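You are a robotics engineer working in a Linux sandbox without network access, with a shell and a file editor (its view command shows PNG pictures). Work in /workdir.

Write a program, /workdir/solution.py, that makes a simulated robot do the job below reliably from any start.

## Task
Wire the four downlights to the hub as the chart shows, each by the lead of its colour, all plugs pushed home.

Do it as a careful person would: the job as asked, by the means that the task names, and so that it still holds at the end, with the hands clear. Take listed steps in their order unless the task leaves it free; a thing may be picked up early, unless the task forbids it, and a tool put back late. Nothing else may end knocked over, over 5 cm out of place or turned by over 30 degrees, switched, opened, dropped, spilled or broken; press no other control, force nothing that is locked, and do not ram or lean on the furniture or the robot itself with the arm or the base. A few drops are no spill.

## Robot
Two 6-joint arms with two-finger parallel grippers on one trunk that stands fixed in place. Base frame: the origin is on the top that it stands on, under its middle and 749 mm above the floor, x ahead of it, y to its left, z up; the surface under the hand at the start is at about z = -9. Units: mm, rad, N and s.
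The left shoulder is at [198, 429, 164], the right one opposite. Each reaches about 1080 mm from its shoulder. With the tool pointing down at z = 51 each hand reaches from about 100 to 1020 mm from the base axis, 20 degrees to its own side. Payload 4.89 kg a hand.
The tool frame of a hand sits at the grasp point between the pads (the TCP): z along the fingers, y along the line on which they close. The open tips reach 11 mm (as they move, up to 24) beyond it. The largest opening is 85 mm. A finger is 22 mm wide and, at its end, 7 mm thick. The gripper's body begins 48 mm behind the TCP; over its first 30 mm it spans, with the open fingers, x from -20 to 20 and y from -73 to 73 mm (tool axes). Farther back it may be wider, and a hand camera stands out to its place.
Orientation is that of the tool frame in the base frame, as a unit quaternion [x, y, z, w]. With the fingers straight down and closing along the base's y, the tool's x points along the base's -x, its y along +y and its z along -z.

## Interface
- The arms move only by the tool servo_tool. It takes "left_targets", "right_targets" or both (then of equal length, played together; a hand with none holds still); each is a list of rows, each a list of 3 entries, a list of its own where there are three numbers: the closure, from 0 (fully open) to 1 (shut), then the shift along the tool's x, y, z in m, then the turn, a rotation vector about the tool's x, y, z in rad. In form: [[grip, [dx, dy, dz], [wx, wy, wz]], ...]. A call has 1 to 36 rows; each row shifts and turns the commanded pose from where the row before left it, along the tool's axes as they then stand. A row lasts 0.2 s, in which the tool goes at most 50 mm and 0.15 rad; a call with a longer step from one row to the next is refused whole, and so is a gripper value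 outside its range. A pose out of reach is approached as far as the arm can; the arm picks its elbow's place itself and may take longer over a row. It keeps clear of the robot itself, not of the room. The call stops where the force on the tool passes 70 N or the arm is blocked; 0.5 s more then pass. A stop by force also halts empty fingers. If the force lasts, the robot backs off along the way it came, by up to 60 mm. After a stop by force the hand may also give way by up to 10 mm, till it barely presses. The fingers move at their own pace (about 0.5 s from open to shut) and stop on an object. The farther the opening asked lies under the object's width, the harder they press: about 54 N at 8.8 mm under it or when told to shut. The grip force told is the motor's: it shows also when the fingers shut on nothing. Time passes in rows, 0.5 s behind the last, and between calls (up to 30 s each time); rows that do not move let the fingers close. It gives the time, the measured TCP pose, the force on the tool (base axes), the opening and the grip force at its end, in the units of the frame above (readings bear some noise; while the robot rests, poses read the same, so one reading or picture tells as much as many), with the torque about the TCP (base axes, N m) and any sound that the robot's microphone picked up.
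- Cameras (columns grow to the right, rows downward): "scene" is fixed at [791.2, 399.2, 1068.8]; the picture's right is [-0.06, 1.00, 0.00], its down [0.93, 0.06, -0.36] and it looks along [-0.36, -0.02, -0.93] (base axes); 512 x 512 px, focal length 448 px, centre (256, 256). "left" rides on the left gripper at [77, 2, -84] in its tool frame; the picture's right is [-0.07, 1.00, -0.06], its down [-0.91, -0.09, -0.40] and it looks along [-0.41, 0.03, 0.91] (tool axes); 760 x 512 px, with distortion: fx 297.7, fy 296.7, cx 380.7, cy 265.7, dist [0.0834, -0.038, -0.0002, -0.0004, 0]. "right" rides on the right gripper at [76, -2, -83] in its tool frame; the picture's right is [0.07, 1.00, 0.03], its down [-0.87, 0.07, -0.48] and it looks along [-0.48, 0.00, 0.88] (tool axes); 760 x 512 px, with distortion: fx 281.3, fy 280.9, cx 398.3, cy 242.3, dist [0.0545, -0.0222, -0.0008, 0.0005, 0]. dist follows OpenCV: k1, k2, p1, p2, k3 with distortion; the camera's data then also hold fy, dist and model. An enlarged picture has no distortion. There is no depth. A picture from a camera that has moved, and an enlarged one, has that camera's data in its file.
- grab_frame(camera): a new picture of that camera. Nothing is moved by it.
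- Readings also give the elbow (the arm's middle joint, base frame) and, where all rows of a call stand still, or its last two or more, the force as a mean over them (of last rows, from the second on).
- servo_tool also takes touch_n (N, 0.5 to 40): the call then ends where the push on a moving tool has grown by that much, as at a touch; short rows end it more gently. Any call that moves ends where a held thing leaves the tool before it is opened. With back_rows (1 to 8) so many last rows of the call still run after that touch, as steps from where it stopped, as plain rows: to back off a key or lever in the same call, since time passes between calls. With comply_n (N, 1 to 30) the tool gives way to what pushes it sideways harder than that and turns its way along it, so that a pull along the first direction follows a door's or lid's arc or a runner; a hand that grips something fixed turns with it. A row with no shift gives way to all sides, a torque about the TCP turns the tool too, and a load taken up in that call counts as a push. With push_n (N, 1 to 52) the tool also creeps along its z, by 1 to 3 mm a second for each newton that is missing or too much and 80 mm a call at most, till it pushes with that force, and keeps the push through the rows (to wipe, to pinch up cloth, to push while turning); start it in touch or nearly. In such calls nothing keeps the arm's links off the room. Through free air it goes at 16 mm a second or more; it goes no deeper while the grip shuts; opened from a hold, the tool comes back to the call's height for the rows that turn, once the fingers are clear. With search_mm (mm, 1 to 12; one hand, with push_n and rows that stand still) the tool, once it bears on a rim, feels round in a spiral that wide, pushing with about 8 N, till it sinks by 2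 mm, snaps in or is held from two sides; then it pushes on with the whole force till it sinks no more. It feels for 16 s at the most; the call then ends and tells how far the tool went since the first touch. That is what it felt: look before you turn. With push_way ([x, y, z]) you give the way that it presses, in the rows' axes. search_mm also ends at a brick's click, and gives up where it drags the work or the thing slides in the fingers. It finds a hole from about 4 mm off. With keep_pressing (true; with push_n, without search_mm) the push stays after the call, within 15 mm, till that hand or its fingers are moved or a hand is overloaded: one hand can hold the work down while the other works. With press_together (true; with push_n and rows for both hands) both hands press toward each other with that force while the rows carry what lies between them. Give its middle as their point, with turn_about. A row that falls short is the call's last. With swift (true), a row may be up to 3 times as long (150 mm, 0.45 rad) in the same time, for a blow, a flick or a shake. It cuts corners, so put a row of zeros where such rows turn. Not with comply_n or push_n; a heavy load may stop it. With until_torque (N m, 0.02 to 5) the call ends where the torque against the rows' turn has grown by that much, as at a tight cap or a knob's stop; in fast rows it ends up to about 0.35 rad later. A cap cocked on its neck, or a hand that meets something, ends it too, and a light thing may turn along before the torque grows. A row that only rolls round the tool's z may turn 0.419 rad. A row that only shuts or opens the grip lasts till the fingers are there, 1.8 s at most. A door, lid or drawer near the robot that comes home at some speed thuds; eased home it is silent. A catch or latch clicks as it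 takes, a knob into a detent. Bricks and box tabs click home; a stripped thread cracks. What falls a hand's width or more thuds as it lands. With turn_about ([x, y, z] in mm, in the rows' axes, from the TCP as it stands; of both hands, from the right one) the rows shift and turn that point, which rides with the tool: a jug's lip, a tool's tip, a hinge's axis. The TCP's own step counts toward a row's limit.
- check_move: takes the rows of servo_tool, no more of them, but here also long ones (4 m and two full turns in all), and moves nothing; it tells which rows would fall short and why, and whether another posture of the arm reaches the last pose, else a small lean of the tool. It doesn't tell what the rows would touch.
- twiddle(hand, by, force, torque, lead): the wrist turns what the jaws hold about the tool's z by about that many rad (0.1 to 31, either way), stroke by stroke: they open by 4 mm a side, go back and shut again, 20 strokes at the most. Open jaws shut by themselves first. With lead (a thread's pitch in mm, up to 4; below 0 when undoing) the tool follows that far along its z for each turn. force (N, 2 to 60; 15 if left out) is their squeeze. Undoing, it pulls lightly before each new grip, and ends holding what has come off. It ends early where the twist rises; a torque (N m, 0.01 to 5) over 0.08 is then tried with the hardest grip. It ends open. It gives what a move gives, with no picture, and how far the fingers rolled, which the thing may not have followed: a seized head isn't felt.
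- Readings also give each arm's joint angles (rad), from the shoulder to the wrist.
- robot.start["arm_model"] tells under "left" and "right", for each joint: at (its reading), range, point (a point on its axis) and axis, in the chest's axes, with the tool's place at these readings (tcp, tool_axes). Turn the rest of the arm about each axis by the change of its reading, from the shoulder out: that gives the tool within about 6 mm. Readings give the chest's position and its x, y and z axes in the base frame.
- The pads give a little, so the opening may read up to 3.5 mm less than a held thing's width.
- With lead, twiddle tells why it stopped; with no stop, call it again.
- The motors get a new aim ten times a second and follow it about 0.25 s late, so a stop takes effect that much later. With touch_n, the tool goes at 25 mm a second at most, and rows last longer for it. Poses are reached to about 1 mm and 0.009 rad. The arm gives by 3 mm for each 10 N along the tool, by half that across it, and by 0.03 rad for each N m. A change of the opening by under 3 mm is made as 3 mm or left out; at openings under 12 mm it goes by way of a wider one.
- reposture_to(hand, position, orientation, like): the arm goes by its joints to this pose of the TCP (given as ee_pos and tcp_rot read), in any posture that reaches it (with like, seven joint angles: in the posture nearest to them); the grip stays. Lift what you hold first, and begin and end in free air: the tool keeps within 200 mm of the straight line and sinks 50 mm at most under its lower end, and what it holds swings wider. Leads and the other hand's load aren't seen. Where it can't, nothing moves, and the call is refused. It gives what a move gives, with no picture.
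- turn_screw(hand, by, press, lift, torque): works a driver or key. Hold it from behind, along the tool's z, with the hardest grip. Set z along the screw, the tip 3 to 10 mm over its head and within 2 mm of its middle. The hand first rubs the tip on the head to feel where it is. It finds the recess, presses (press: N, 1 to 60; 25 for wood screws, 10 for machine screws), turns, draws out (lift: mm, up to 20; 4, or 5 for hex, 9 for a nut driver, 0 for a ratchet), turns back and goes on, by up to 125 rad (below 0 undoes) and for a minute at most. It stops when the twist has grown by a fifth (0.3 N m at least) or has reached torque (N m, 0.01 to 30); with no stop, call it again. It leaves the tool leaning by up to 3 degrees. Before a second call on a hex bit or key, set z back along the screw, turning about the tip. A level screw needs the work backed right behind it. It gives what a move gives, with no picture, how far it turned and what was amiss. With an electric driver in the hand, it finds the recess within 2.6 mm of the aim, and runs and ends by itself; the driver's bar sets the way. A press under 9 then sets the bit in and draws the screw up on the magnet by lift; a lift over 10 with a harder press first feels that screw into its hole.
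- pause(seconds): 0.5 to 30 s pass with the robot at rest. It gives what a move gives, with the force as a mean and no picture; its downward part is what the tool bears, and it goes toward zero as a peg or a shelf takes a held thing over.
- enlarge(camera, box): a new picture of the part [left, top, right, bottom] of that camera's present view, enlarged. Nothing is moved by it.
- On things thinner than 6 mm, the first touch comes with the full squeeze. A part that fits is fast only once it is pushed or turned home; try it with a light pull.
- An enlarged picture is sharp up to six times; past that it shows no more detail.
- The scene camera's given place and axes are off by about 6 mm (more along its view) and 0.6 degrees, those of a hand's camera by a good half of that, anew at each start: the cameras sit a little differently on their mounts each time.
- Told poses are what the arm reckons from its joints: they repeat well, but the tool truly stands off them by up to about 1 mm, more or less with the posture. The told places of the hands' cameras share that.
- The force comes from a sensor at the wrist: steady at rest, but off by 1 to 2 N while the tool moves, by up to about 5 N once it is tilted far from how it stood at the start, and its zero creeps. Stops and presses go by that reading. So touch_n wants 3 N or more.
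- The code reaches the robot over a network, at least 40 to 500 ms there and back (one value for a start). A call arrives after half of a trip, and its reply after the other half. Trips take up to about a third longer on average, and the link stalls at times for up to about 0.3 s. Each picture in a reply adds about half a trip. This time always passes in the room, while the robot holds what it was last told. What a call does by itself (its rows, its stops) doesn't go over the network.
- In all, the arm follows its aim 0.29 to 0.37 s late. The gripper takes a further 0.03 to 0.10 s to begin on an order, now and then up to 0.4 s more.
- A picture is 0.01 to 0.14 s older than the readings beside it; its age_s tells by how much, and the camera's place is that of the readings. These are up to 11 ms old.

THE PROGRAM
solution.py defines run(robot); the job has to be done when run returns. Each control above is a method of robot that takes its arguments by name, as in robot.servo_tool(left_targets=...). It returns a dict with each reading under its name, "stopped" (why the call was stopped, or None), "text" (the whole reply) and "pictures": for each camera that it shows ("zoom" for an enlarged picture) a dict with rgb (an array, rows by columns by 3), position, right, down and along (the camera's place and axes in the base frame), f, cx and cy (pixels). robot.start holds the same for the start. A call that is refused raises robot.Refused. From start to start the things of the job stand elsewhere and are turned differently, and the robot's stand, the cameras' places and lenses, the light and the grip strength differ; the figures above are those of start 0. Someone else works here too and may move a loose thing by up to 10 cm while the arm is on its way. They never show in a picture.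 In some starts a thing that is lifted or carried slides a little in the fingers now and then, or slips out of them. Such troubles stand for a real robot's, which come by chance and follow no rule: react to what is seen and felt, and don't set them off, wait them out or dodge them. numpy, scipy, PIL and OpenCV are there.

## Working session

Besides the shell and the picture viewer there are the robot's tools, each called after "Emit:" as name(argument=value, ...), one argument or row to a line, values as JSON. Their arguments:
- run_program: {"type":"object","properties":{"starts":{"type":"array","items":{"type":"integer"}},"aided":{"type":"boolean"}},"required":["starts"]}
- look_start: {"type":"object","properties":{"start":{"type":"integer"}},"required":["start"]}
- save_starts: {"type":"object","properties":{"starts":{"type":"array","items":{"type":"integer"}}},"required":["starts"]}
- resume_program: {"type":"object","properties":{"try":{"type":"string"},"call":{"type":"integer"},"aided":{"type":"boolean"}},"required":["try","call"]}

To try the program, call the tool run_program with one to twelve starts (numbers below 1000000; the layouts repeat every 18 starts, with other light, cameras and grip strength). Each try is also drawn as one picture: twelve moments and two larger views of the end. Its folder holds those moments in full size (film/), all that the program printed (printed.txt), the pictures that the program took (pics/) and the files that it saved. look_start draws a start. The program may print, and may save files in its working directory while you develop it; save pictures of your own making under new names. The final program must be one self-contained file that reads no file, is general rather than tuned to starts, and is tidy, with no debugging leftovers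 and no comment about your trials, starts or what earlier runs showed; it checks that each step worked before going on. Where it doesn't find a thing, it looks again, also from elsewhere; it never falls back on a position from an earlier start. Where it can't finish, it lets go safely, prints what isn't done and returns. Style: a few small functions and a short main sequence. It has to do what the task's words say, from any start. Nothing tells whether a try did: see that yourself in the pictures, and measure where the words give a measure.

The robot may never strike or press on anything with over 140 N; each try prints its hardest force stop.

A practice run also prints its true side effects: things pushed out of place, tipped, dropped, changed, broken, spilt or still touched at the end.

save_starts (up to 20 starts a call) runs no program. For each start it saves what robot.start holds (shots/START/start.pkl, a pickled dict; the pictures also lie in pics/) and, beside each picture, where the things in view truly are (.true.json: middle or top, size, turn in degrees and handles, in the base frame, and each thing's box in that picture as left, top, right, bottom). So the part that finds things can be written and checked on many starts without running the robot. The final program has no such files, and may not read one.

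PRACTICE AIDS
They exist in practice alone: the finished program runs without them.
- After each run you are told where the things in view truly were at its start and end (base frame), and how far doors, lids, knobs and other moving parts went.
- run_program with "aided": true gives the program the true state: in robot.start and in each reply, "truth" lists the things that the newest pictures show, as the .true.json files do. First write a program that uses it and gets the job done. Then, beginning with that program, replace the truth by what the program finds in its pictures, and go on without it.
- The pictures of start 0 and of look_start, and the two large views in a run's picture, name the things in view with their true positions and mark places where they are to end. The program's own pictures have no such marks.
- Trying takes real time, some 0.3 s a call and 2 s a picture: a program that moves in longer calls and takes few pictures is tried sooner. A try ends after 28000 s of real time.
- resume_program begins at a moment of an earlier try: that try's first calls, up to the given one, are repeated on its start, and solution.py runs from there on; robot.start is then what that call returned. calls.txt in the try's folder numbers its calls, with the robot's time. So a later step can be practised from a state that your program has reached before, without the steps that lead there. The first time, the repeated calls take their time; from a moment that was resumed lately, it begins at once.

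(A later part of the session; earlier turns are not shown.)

View /workdir/v/ends0.png

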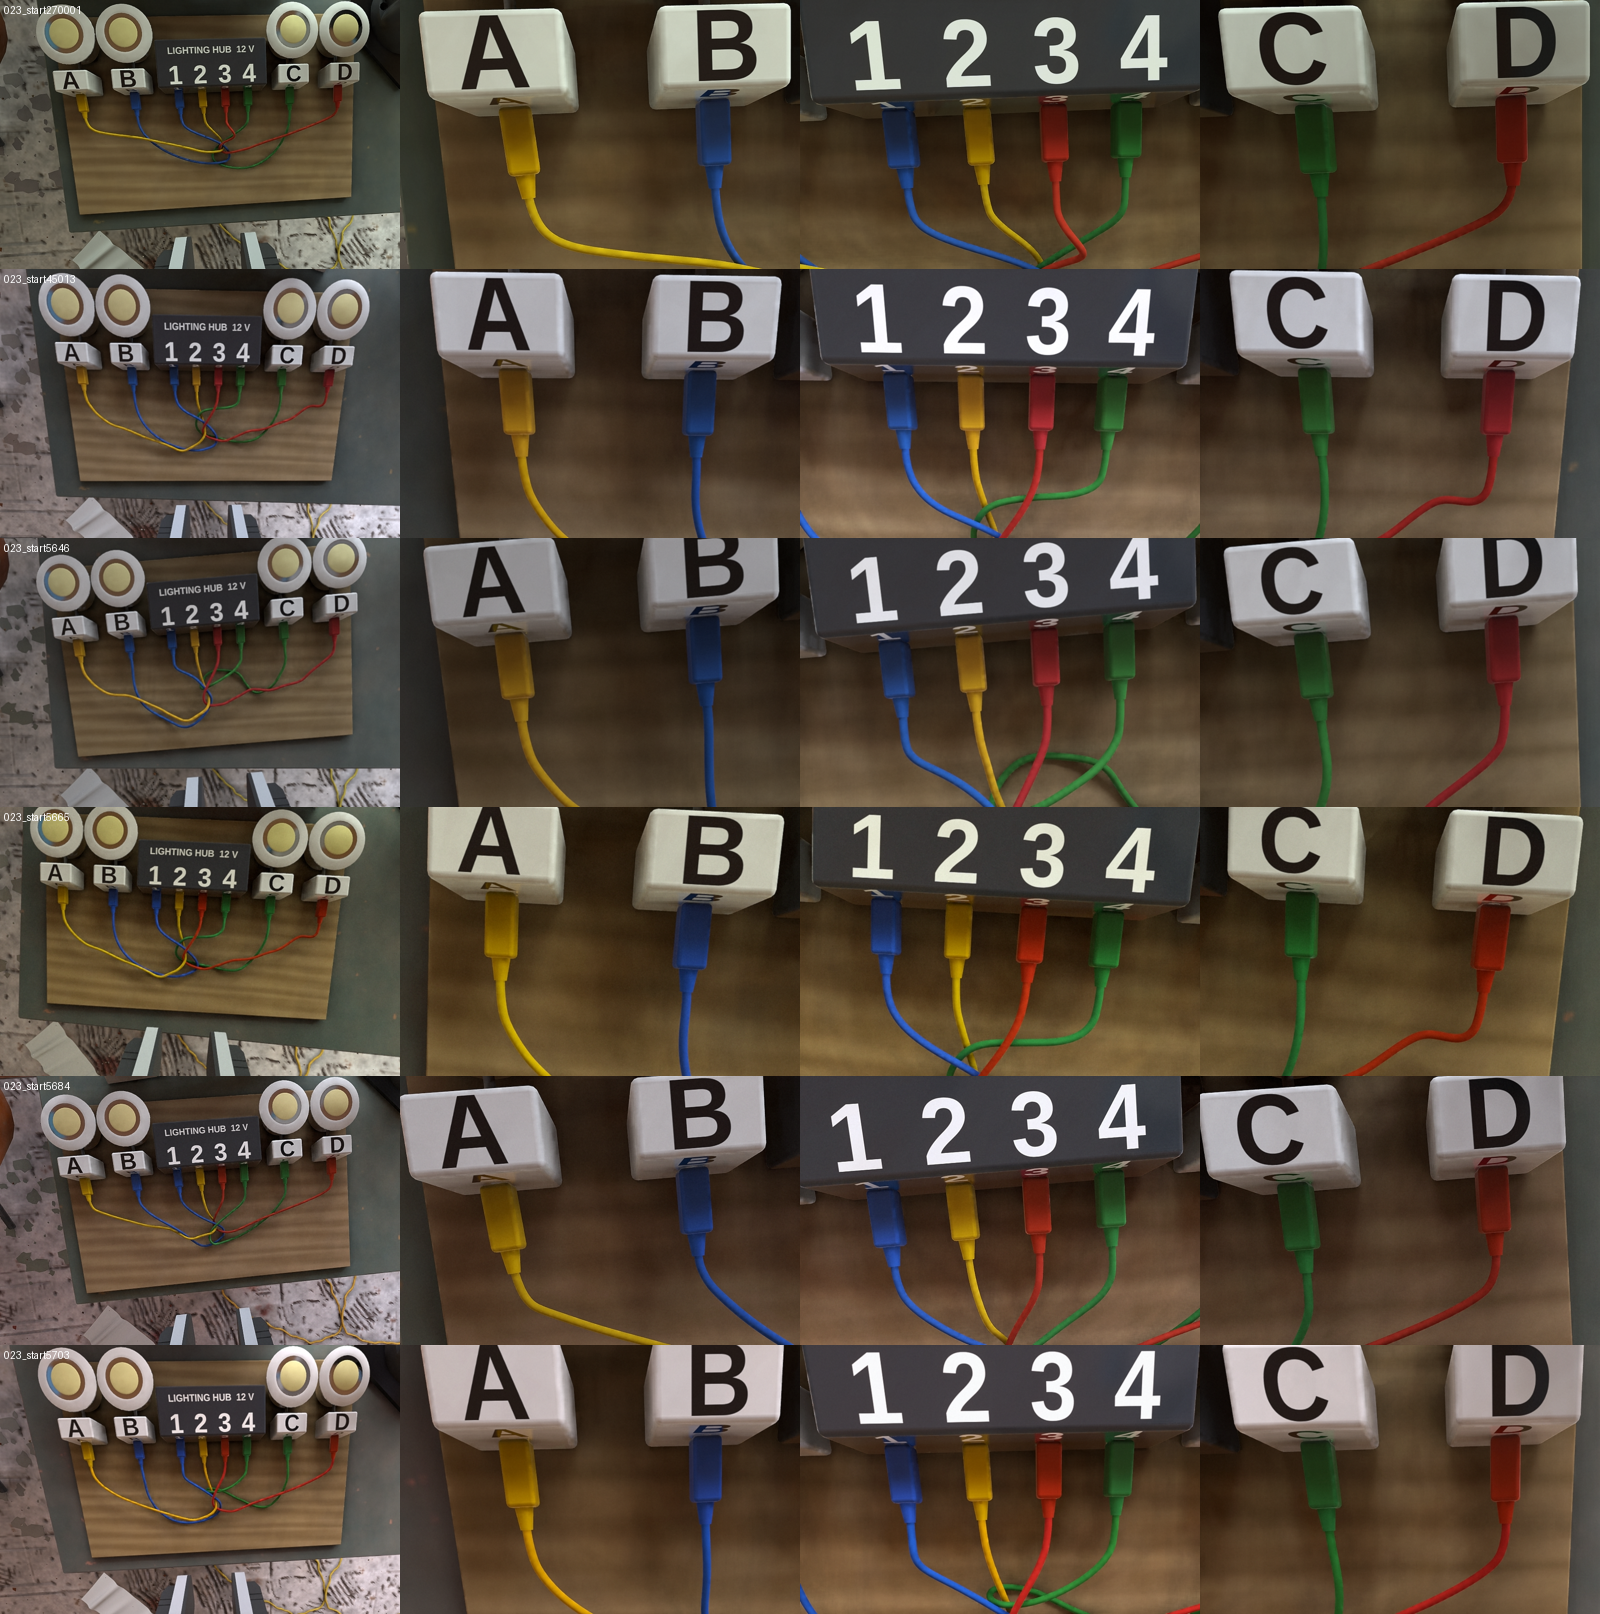

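View /workdir/v/ends1.png

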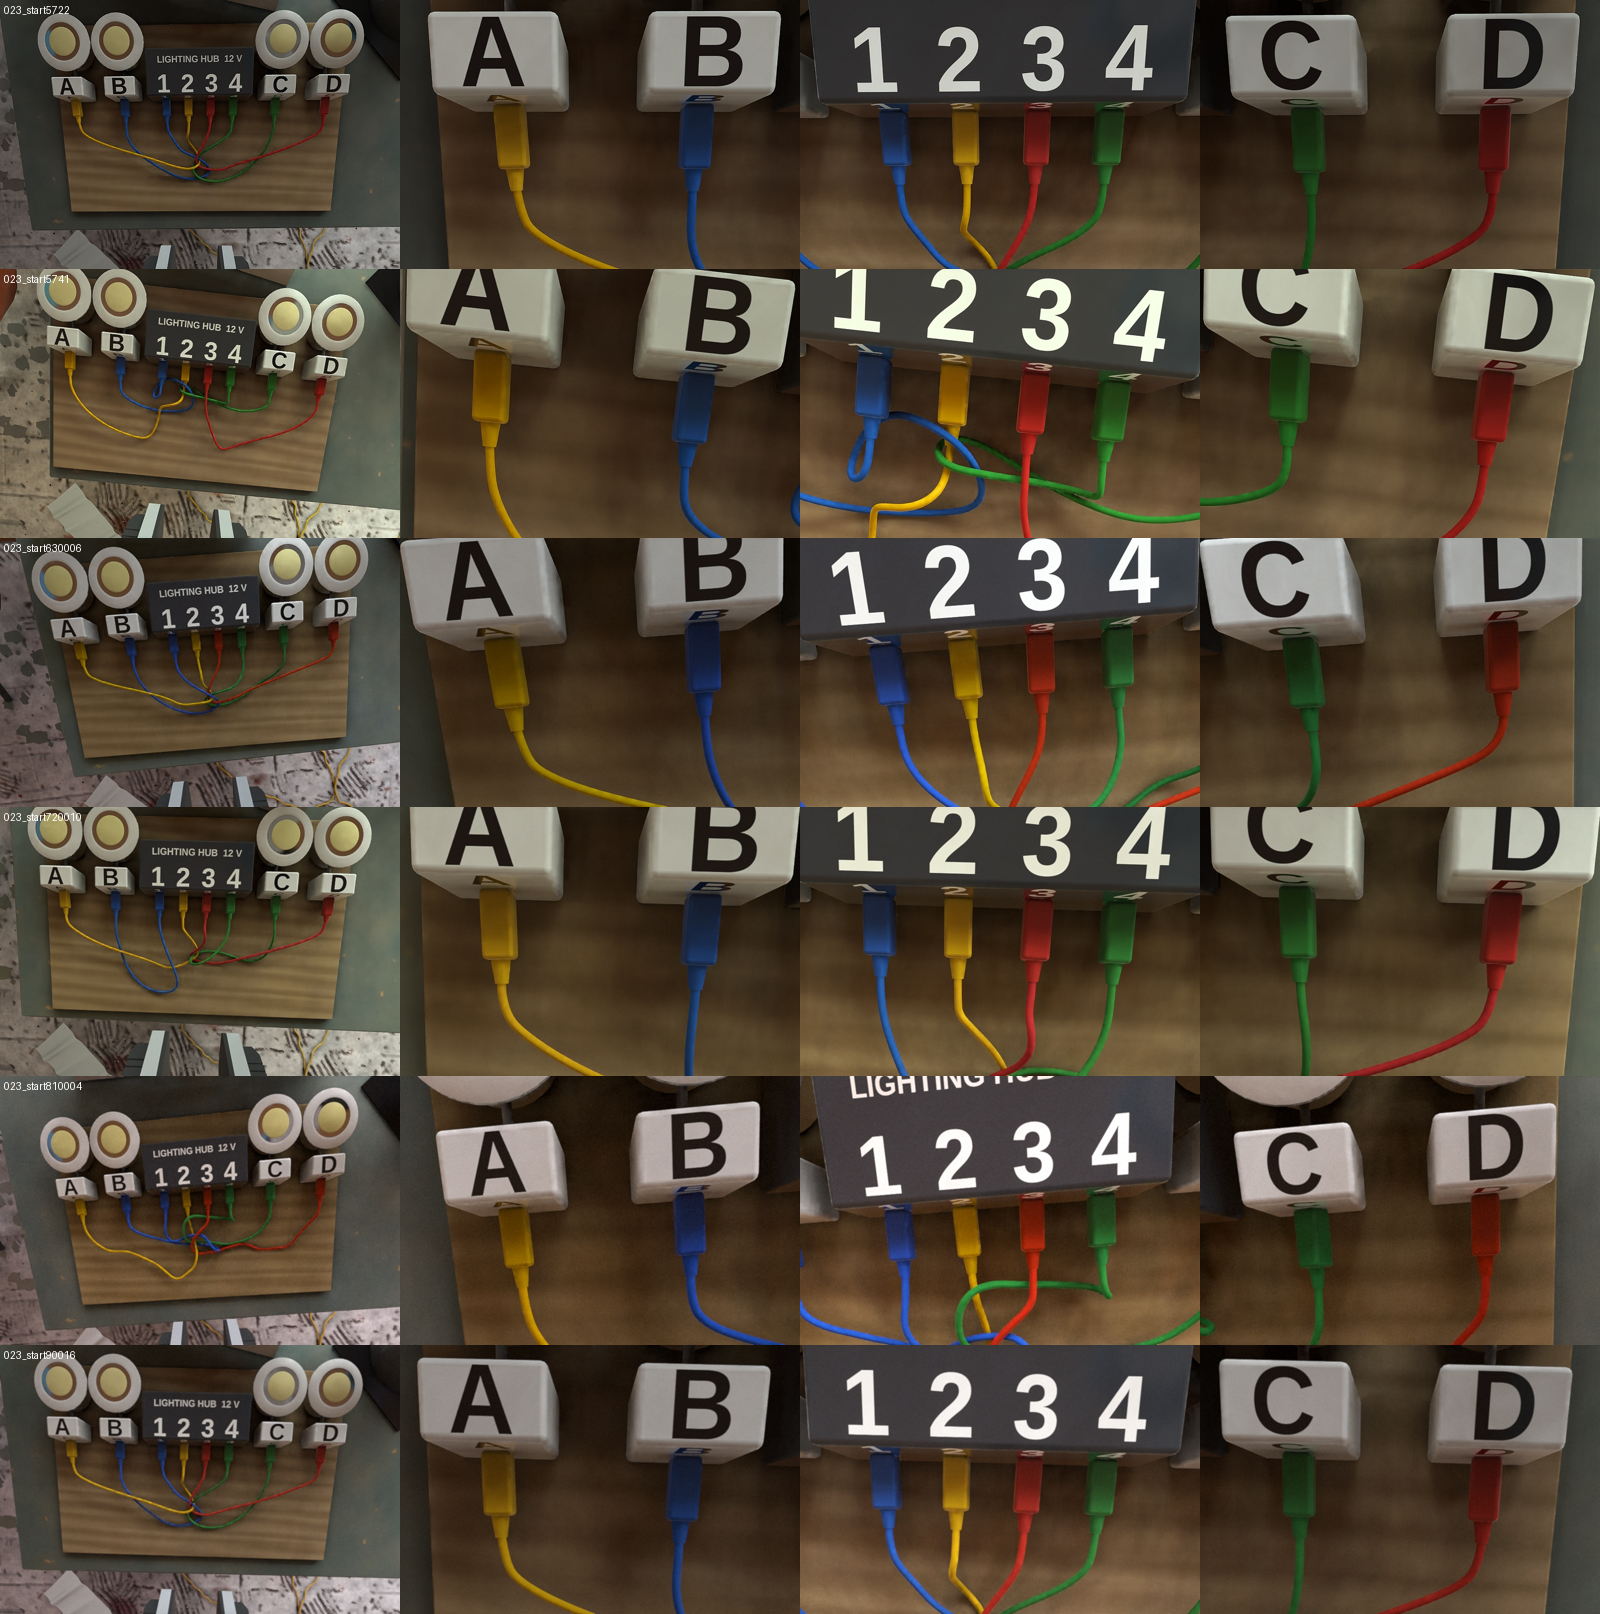

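View /workdir/v/charts.png

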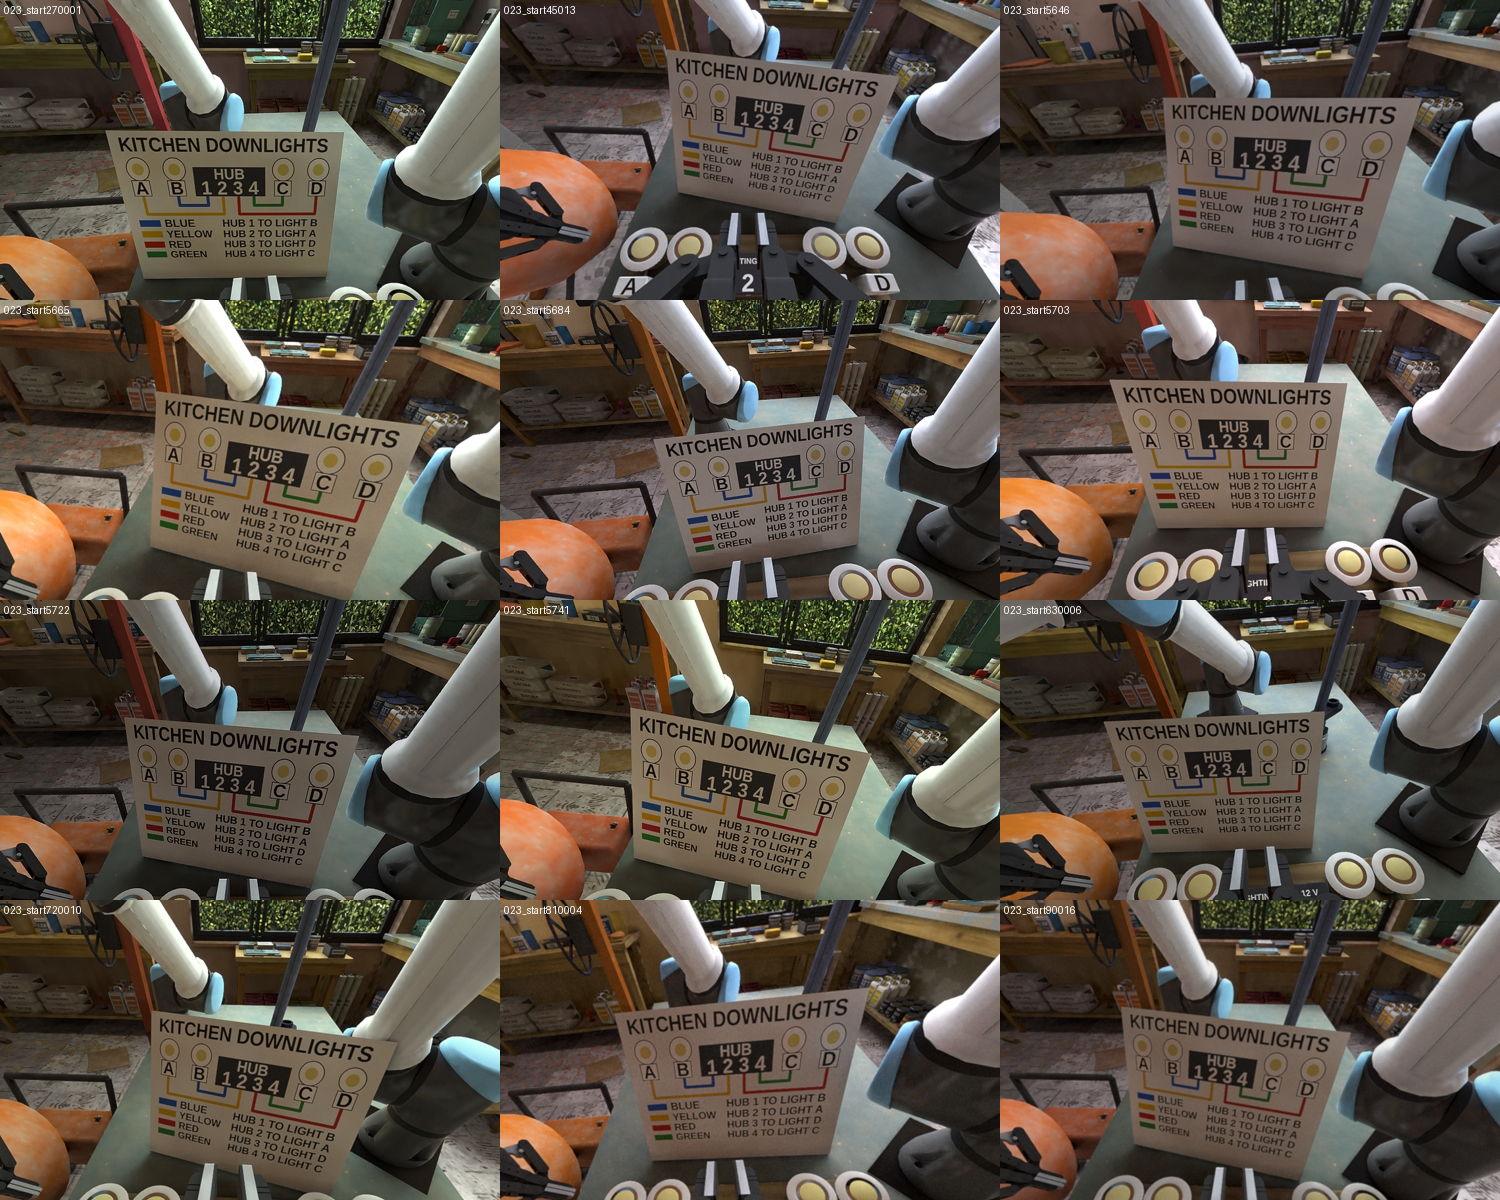

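View /workdir/runs/023_start720010/film.png

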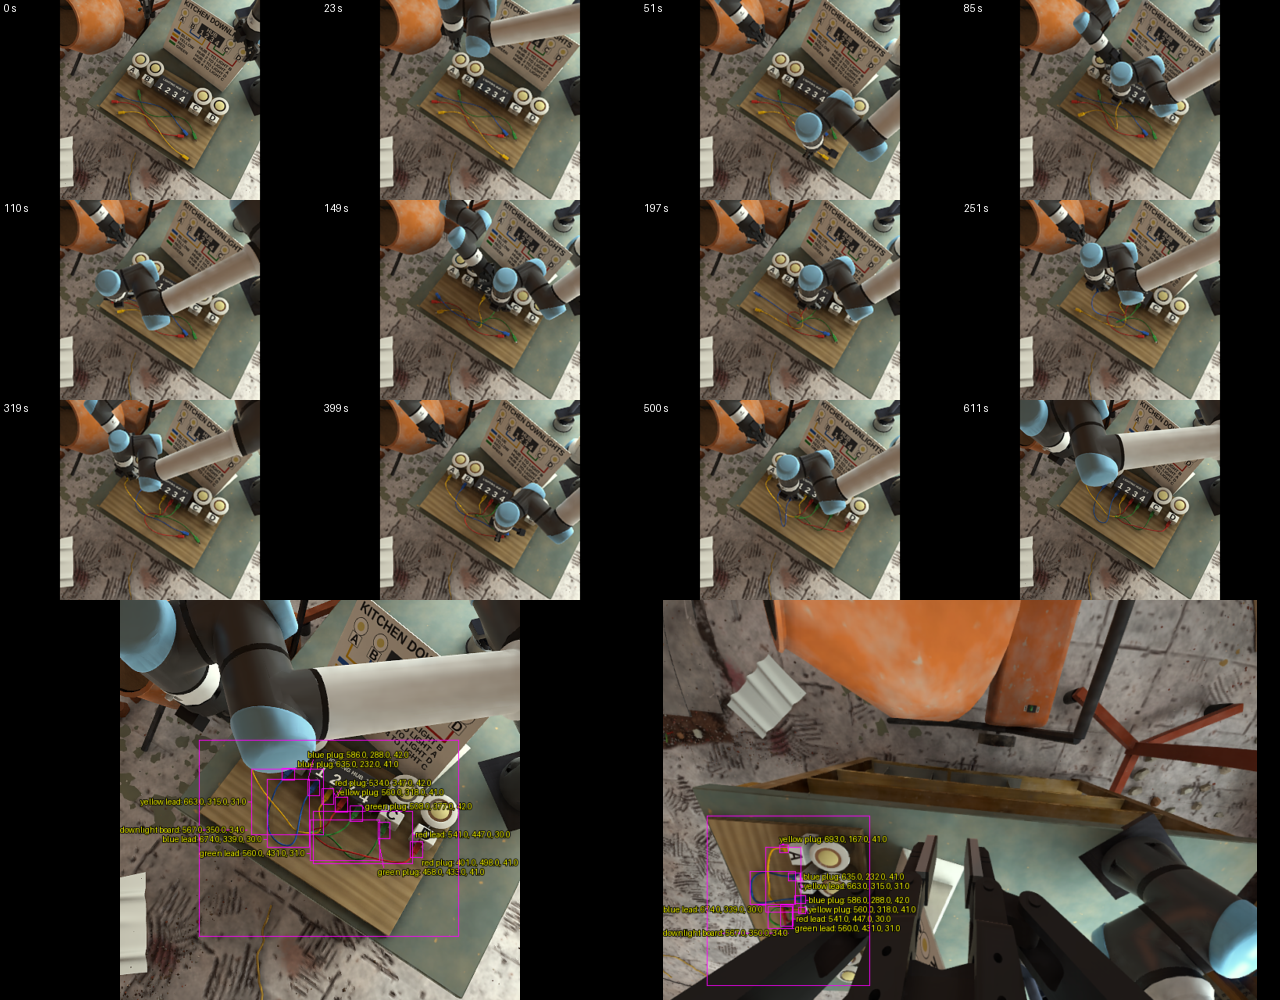

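```bash
cd /workdir && sed -n 30,36p runs/023_start720010/calls.txt | cut -c1-200; for r in runs/02[23]_*; do echo $r haul=$(grep -cE "touch_n[\"':= ]+9" $r/calls.txt) thud=$(grep -ci thud $r/calls.txt) pics=$(ls $r/pics/*_zoom.png | wc -l) retries=$(grep -c Trying $r/printed.txt); done
```

```text
30 53.5 s servo_tool
31 57.0 s servo_tool
32 58.3 s servo_tool
33 74.2 s servo_tool
34 74.4 s enlarge
35 77.8 s servo_tool
36 79.8 s servo_tool
runs/022_start5418 haul=0 thud=0 pics=45 retries=0
runs/022_start5437 haul=0 thud=0 pics=45 retries=0
runs/022_start5456 haul=0 thud=0 pics=51 retries=2
runs/022_start5475 haul=0 thud=0 pics=45 retries=0
runs/022_start5494 haul=0 thud=0 pics=45 retries=0
runs/022_start5513 haul=0 thud=0 pics=45 retries=0
runs/022_start5532 haul=0 thud=0 pics=45 retries=0
runs/022_start5551 haul=0 thud=0 pics=45 retries=0
runs/022_start5570 haul=0 thud=0 pics=49 retries=1
runs/022_start5589 haul=0 thud=0 pics=45 retries=0
runs/022_start5608 haul=0 thud=0 pics=48 retries=1
runs/022_start5627 haul=0 thud=0 pics=45 retries=0
runs/023_start270001 haul=0 thud=0 pics=45 retries=0
runs/023_start45013 haul=0 thud=0 pics=49 retries=1
runs/023_start5646 haul=0 thud=0 pics=45 retries=0
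runs/023_start5665 haul=0 thud=0 pics=48 retries=1
runs/023_start5684 haul=0 thud=0 pics=51 retries=2
runs/023_start5703 haul=0 thud=0 pics=45 retries=0
runs/023_start5722 haul=0 thud=0 pics=45 retries=0
runs/023_start5741 haul=0 thud=0 pics=48 retries=1
runs/023_start630006 haul=0 thud=0 pics=45 retries=0
runs/023_start720010 haul=0 thud=0 pics=55 retries=3
runs/023_start810004 haul=0 thud=0 pics=45 retries=0
runs/023_start90016 haul=0 thud=0 pics=45 retries=0
```

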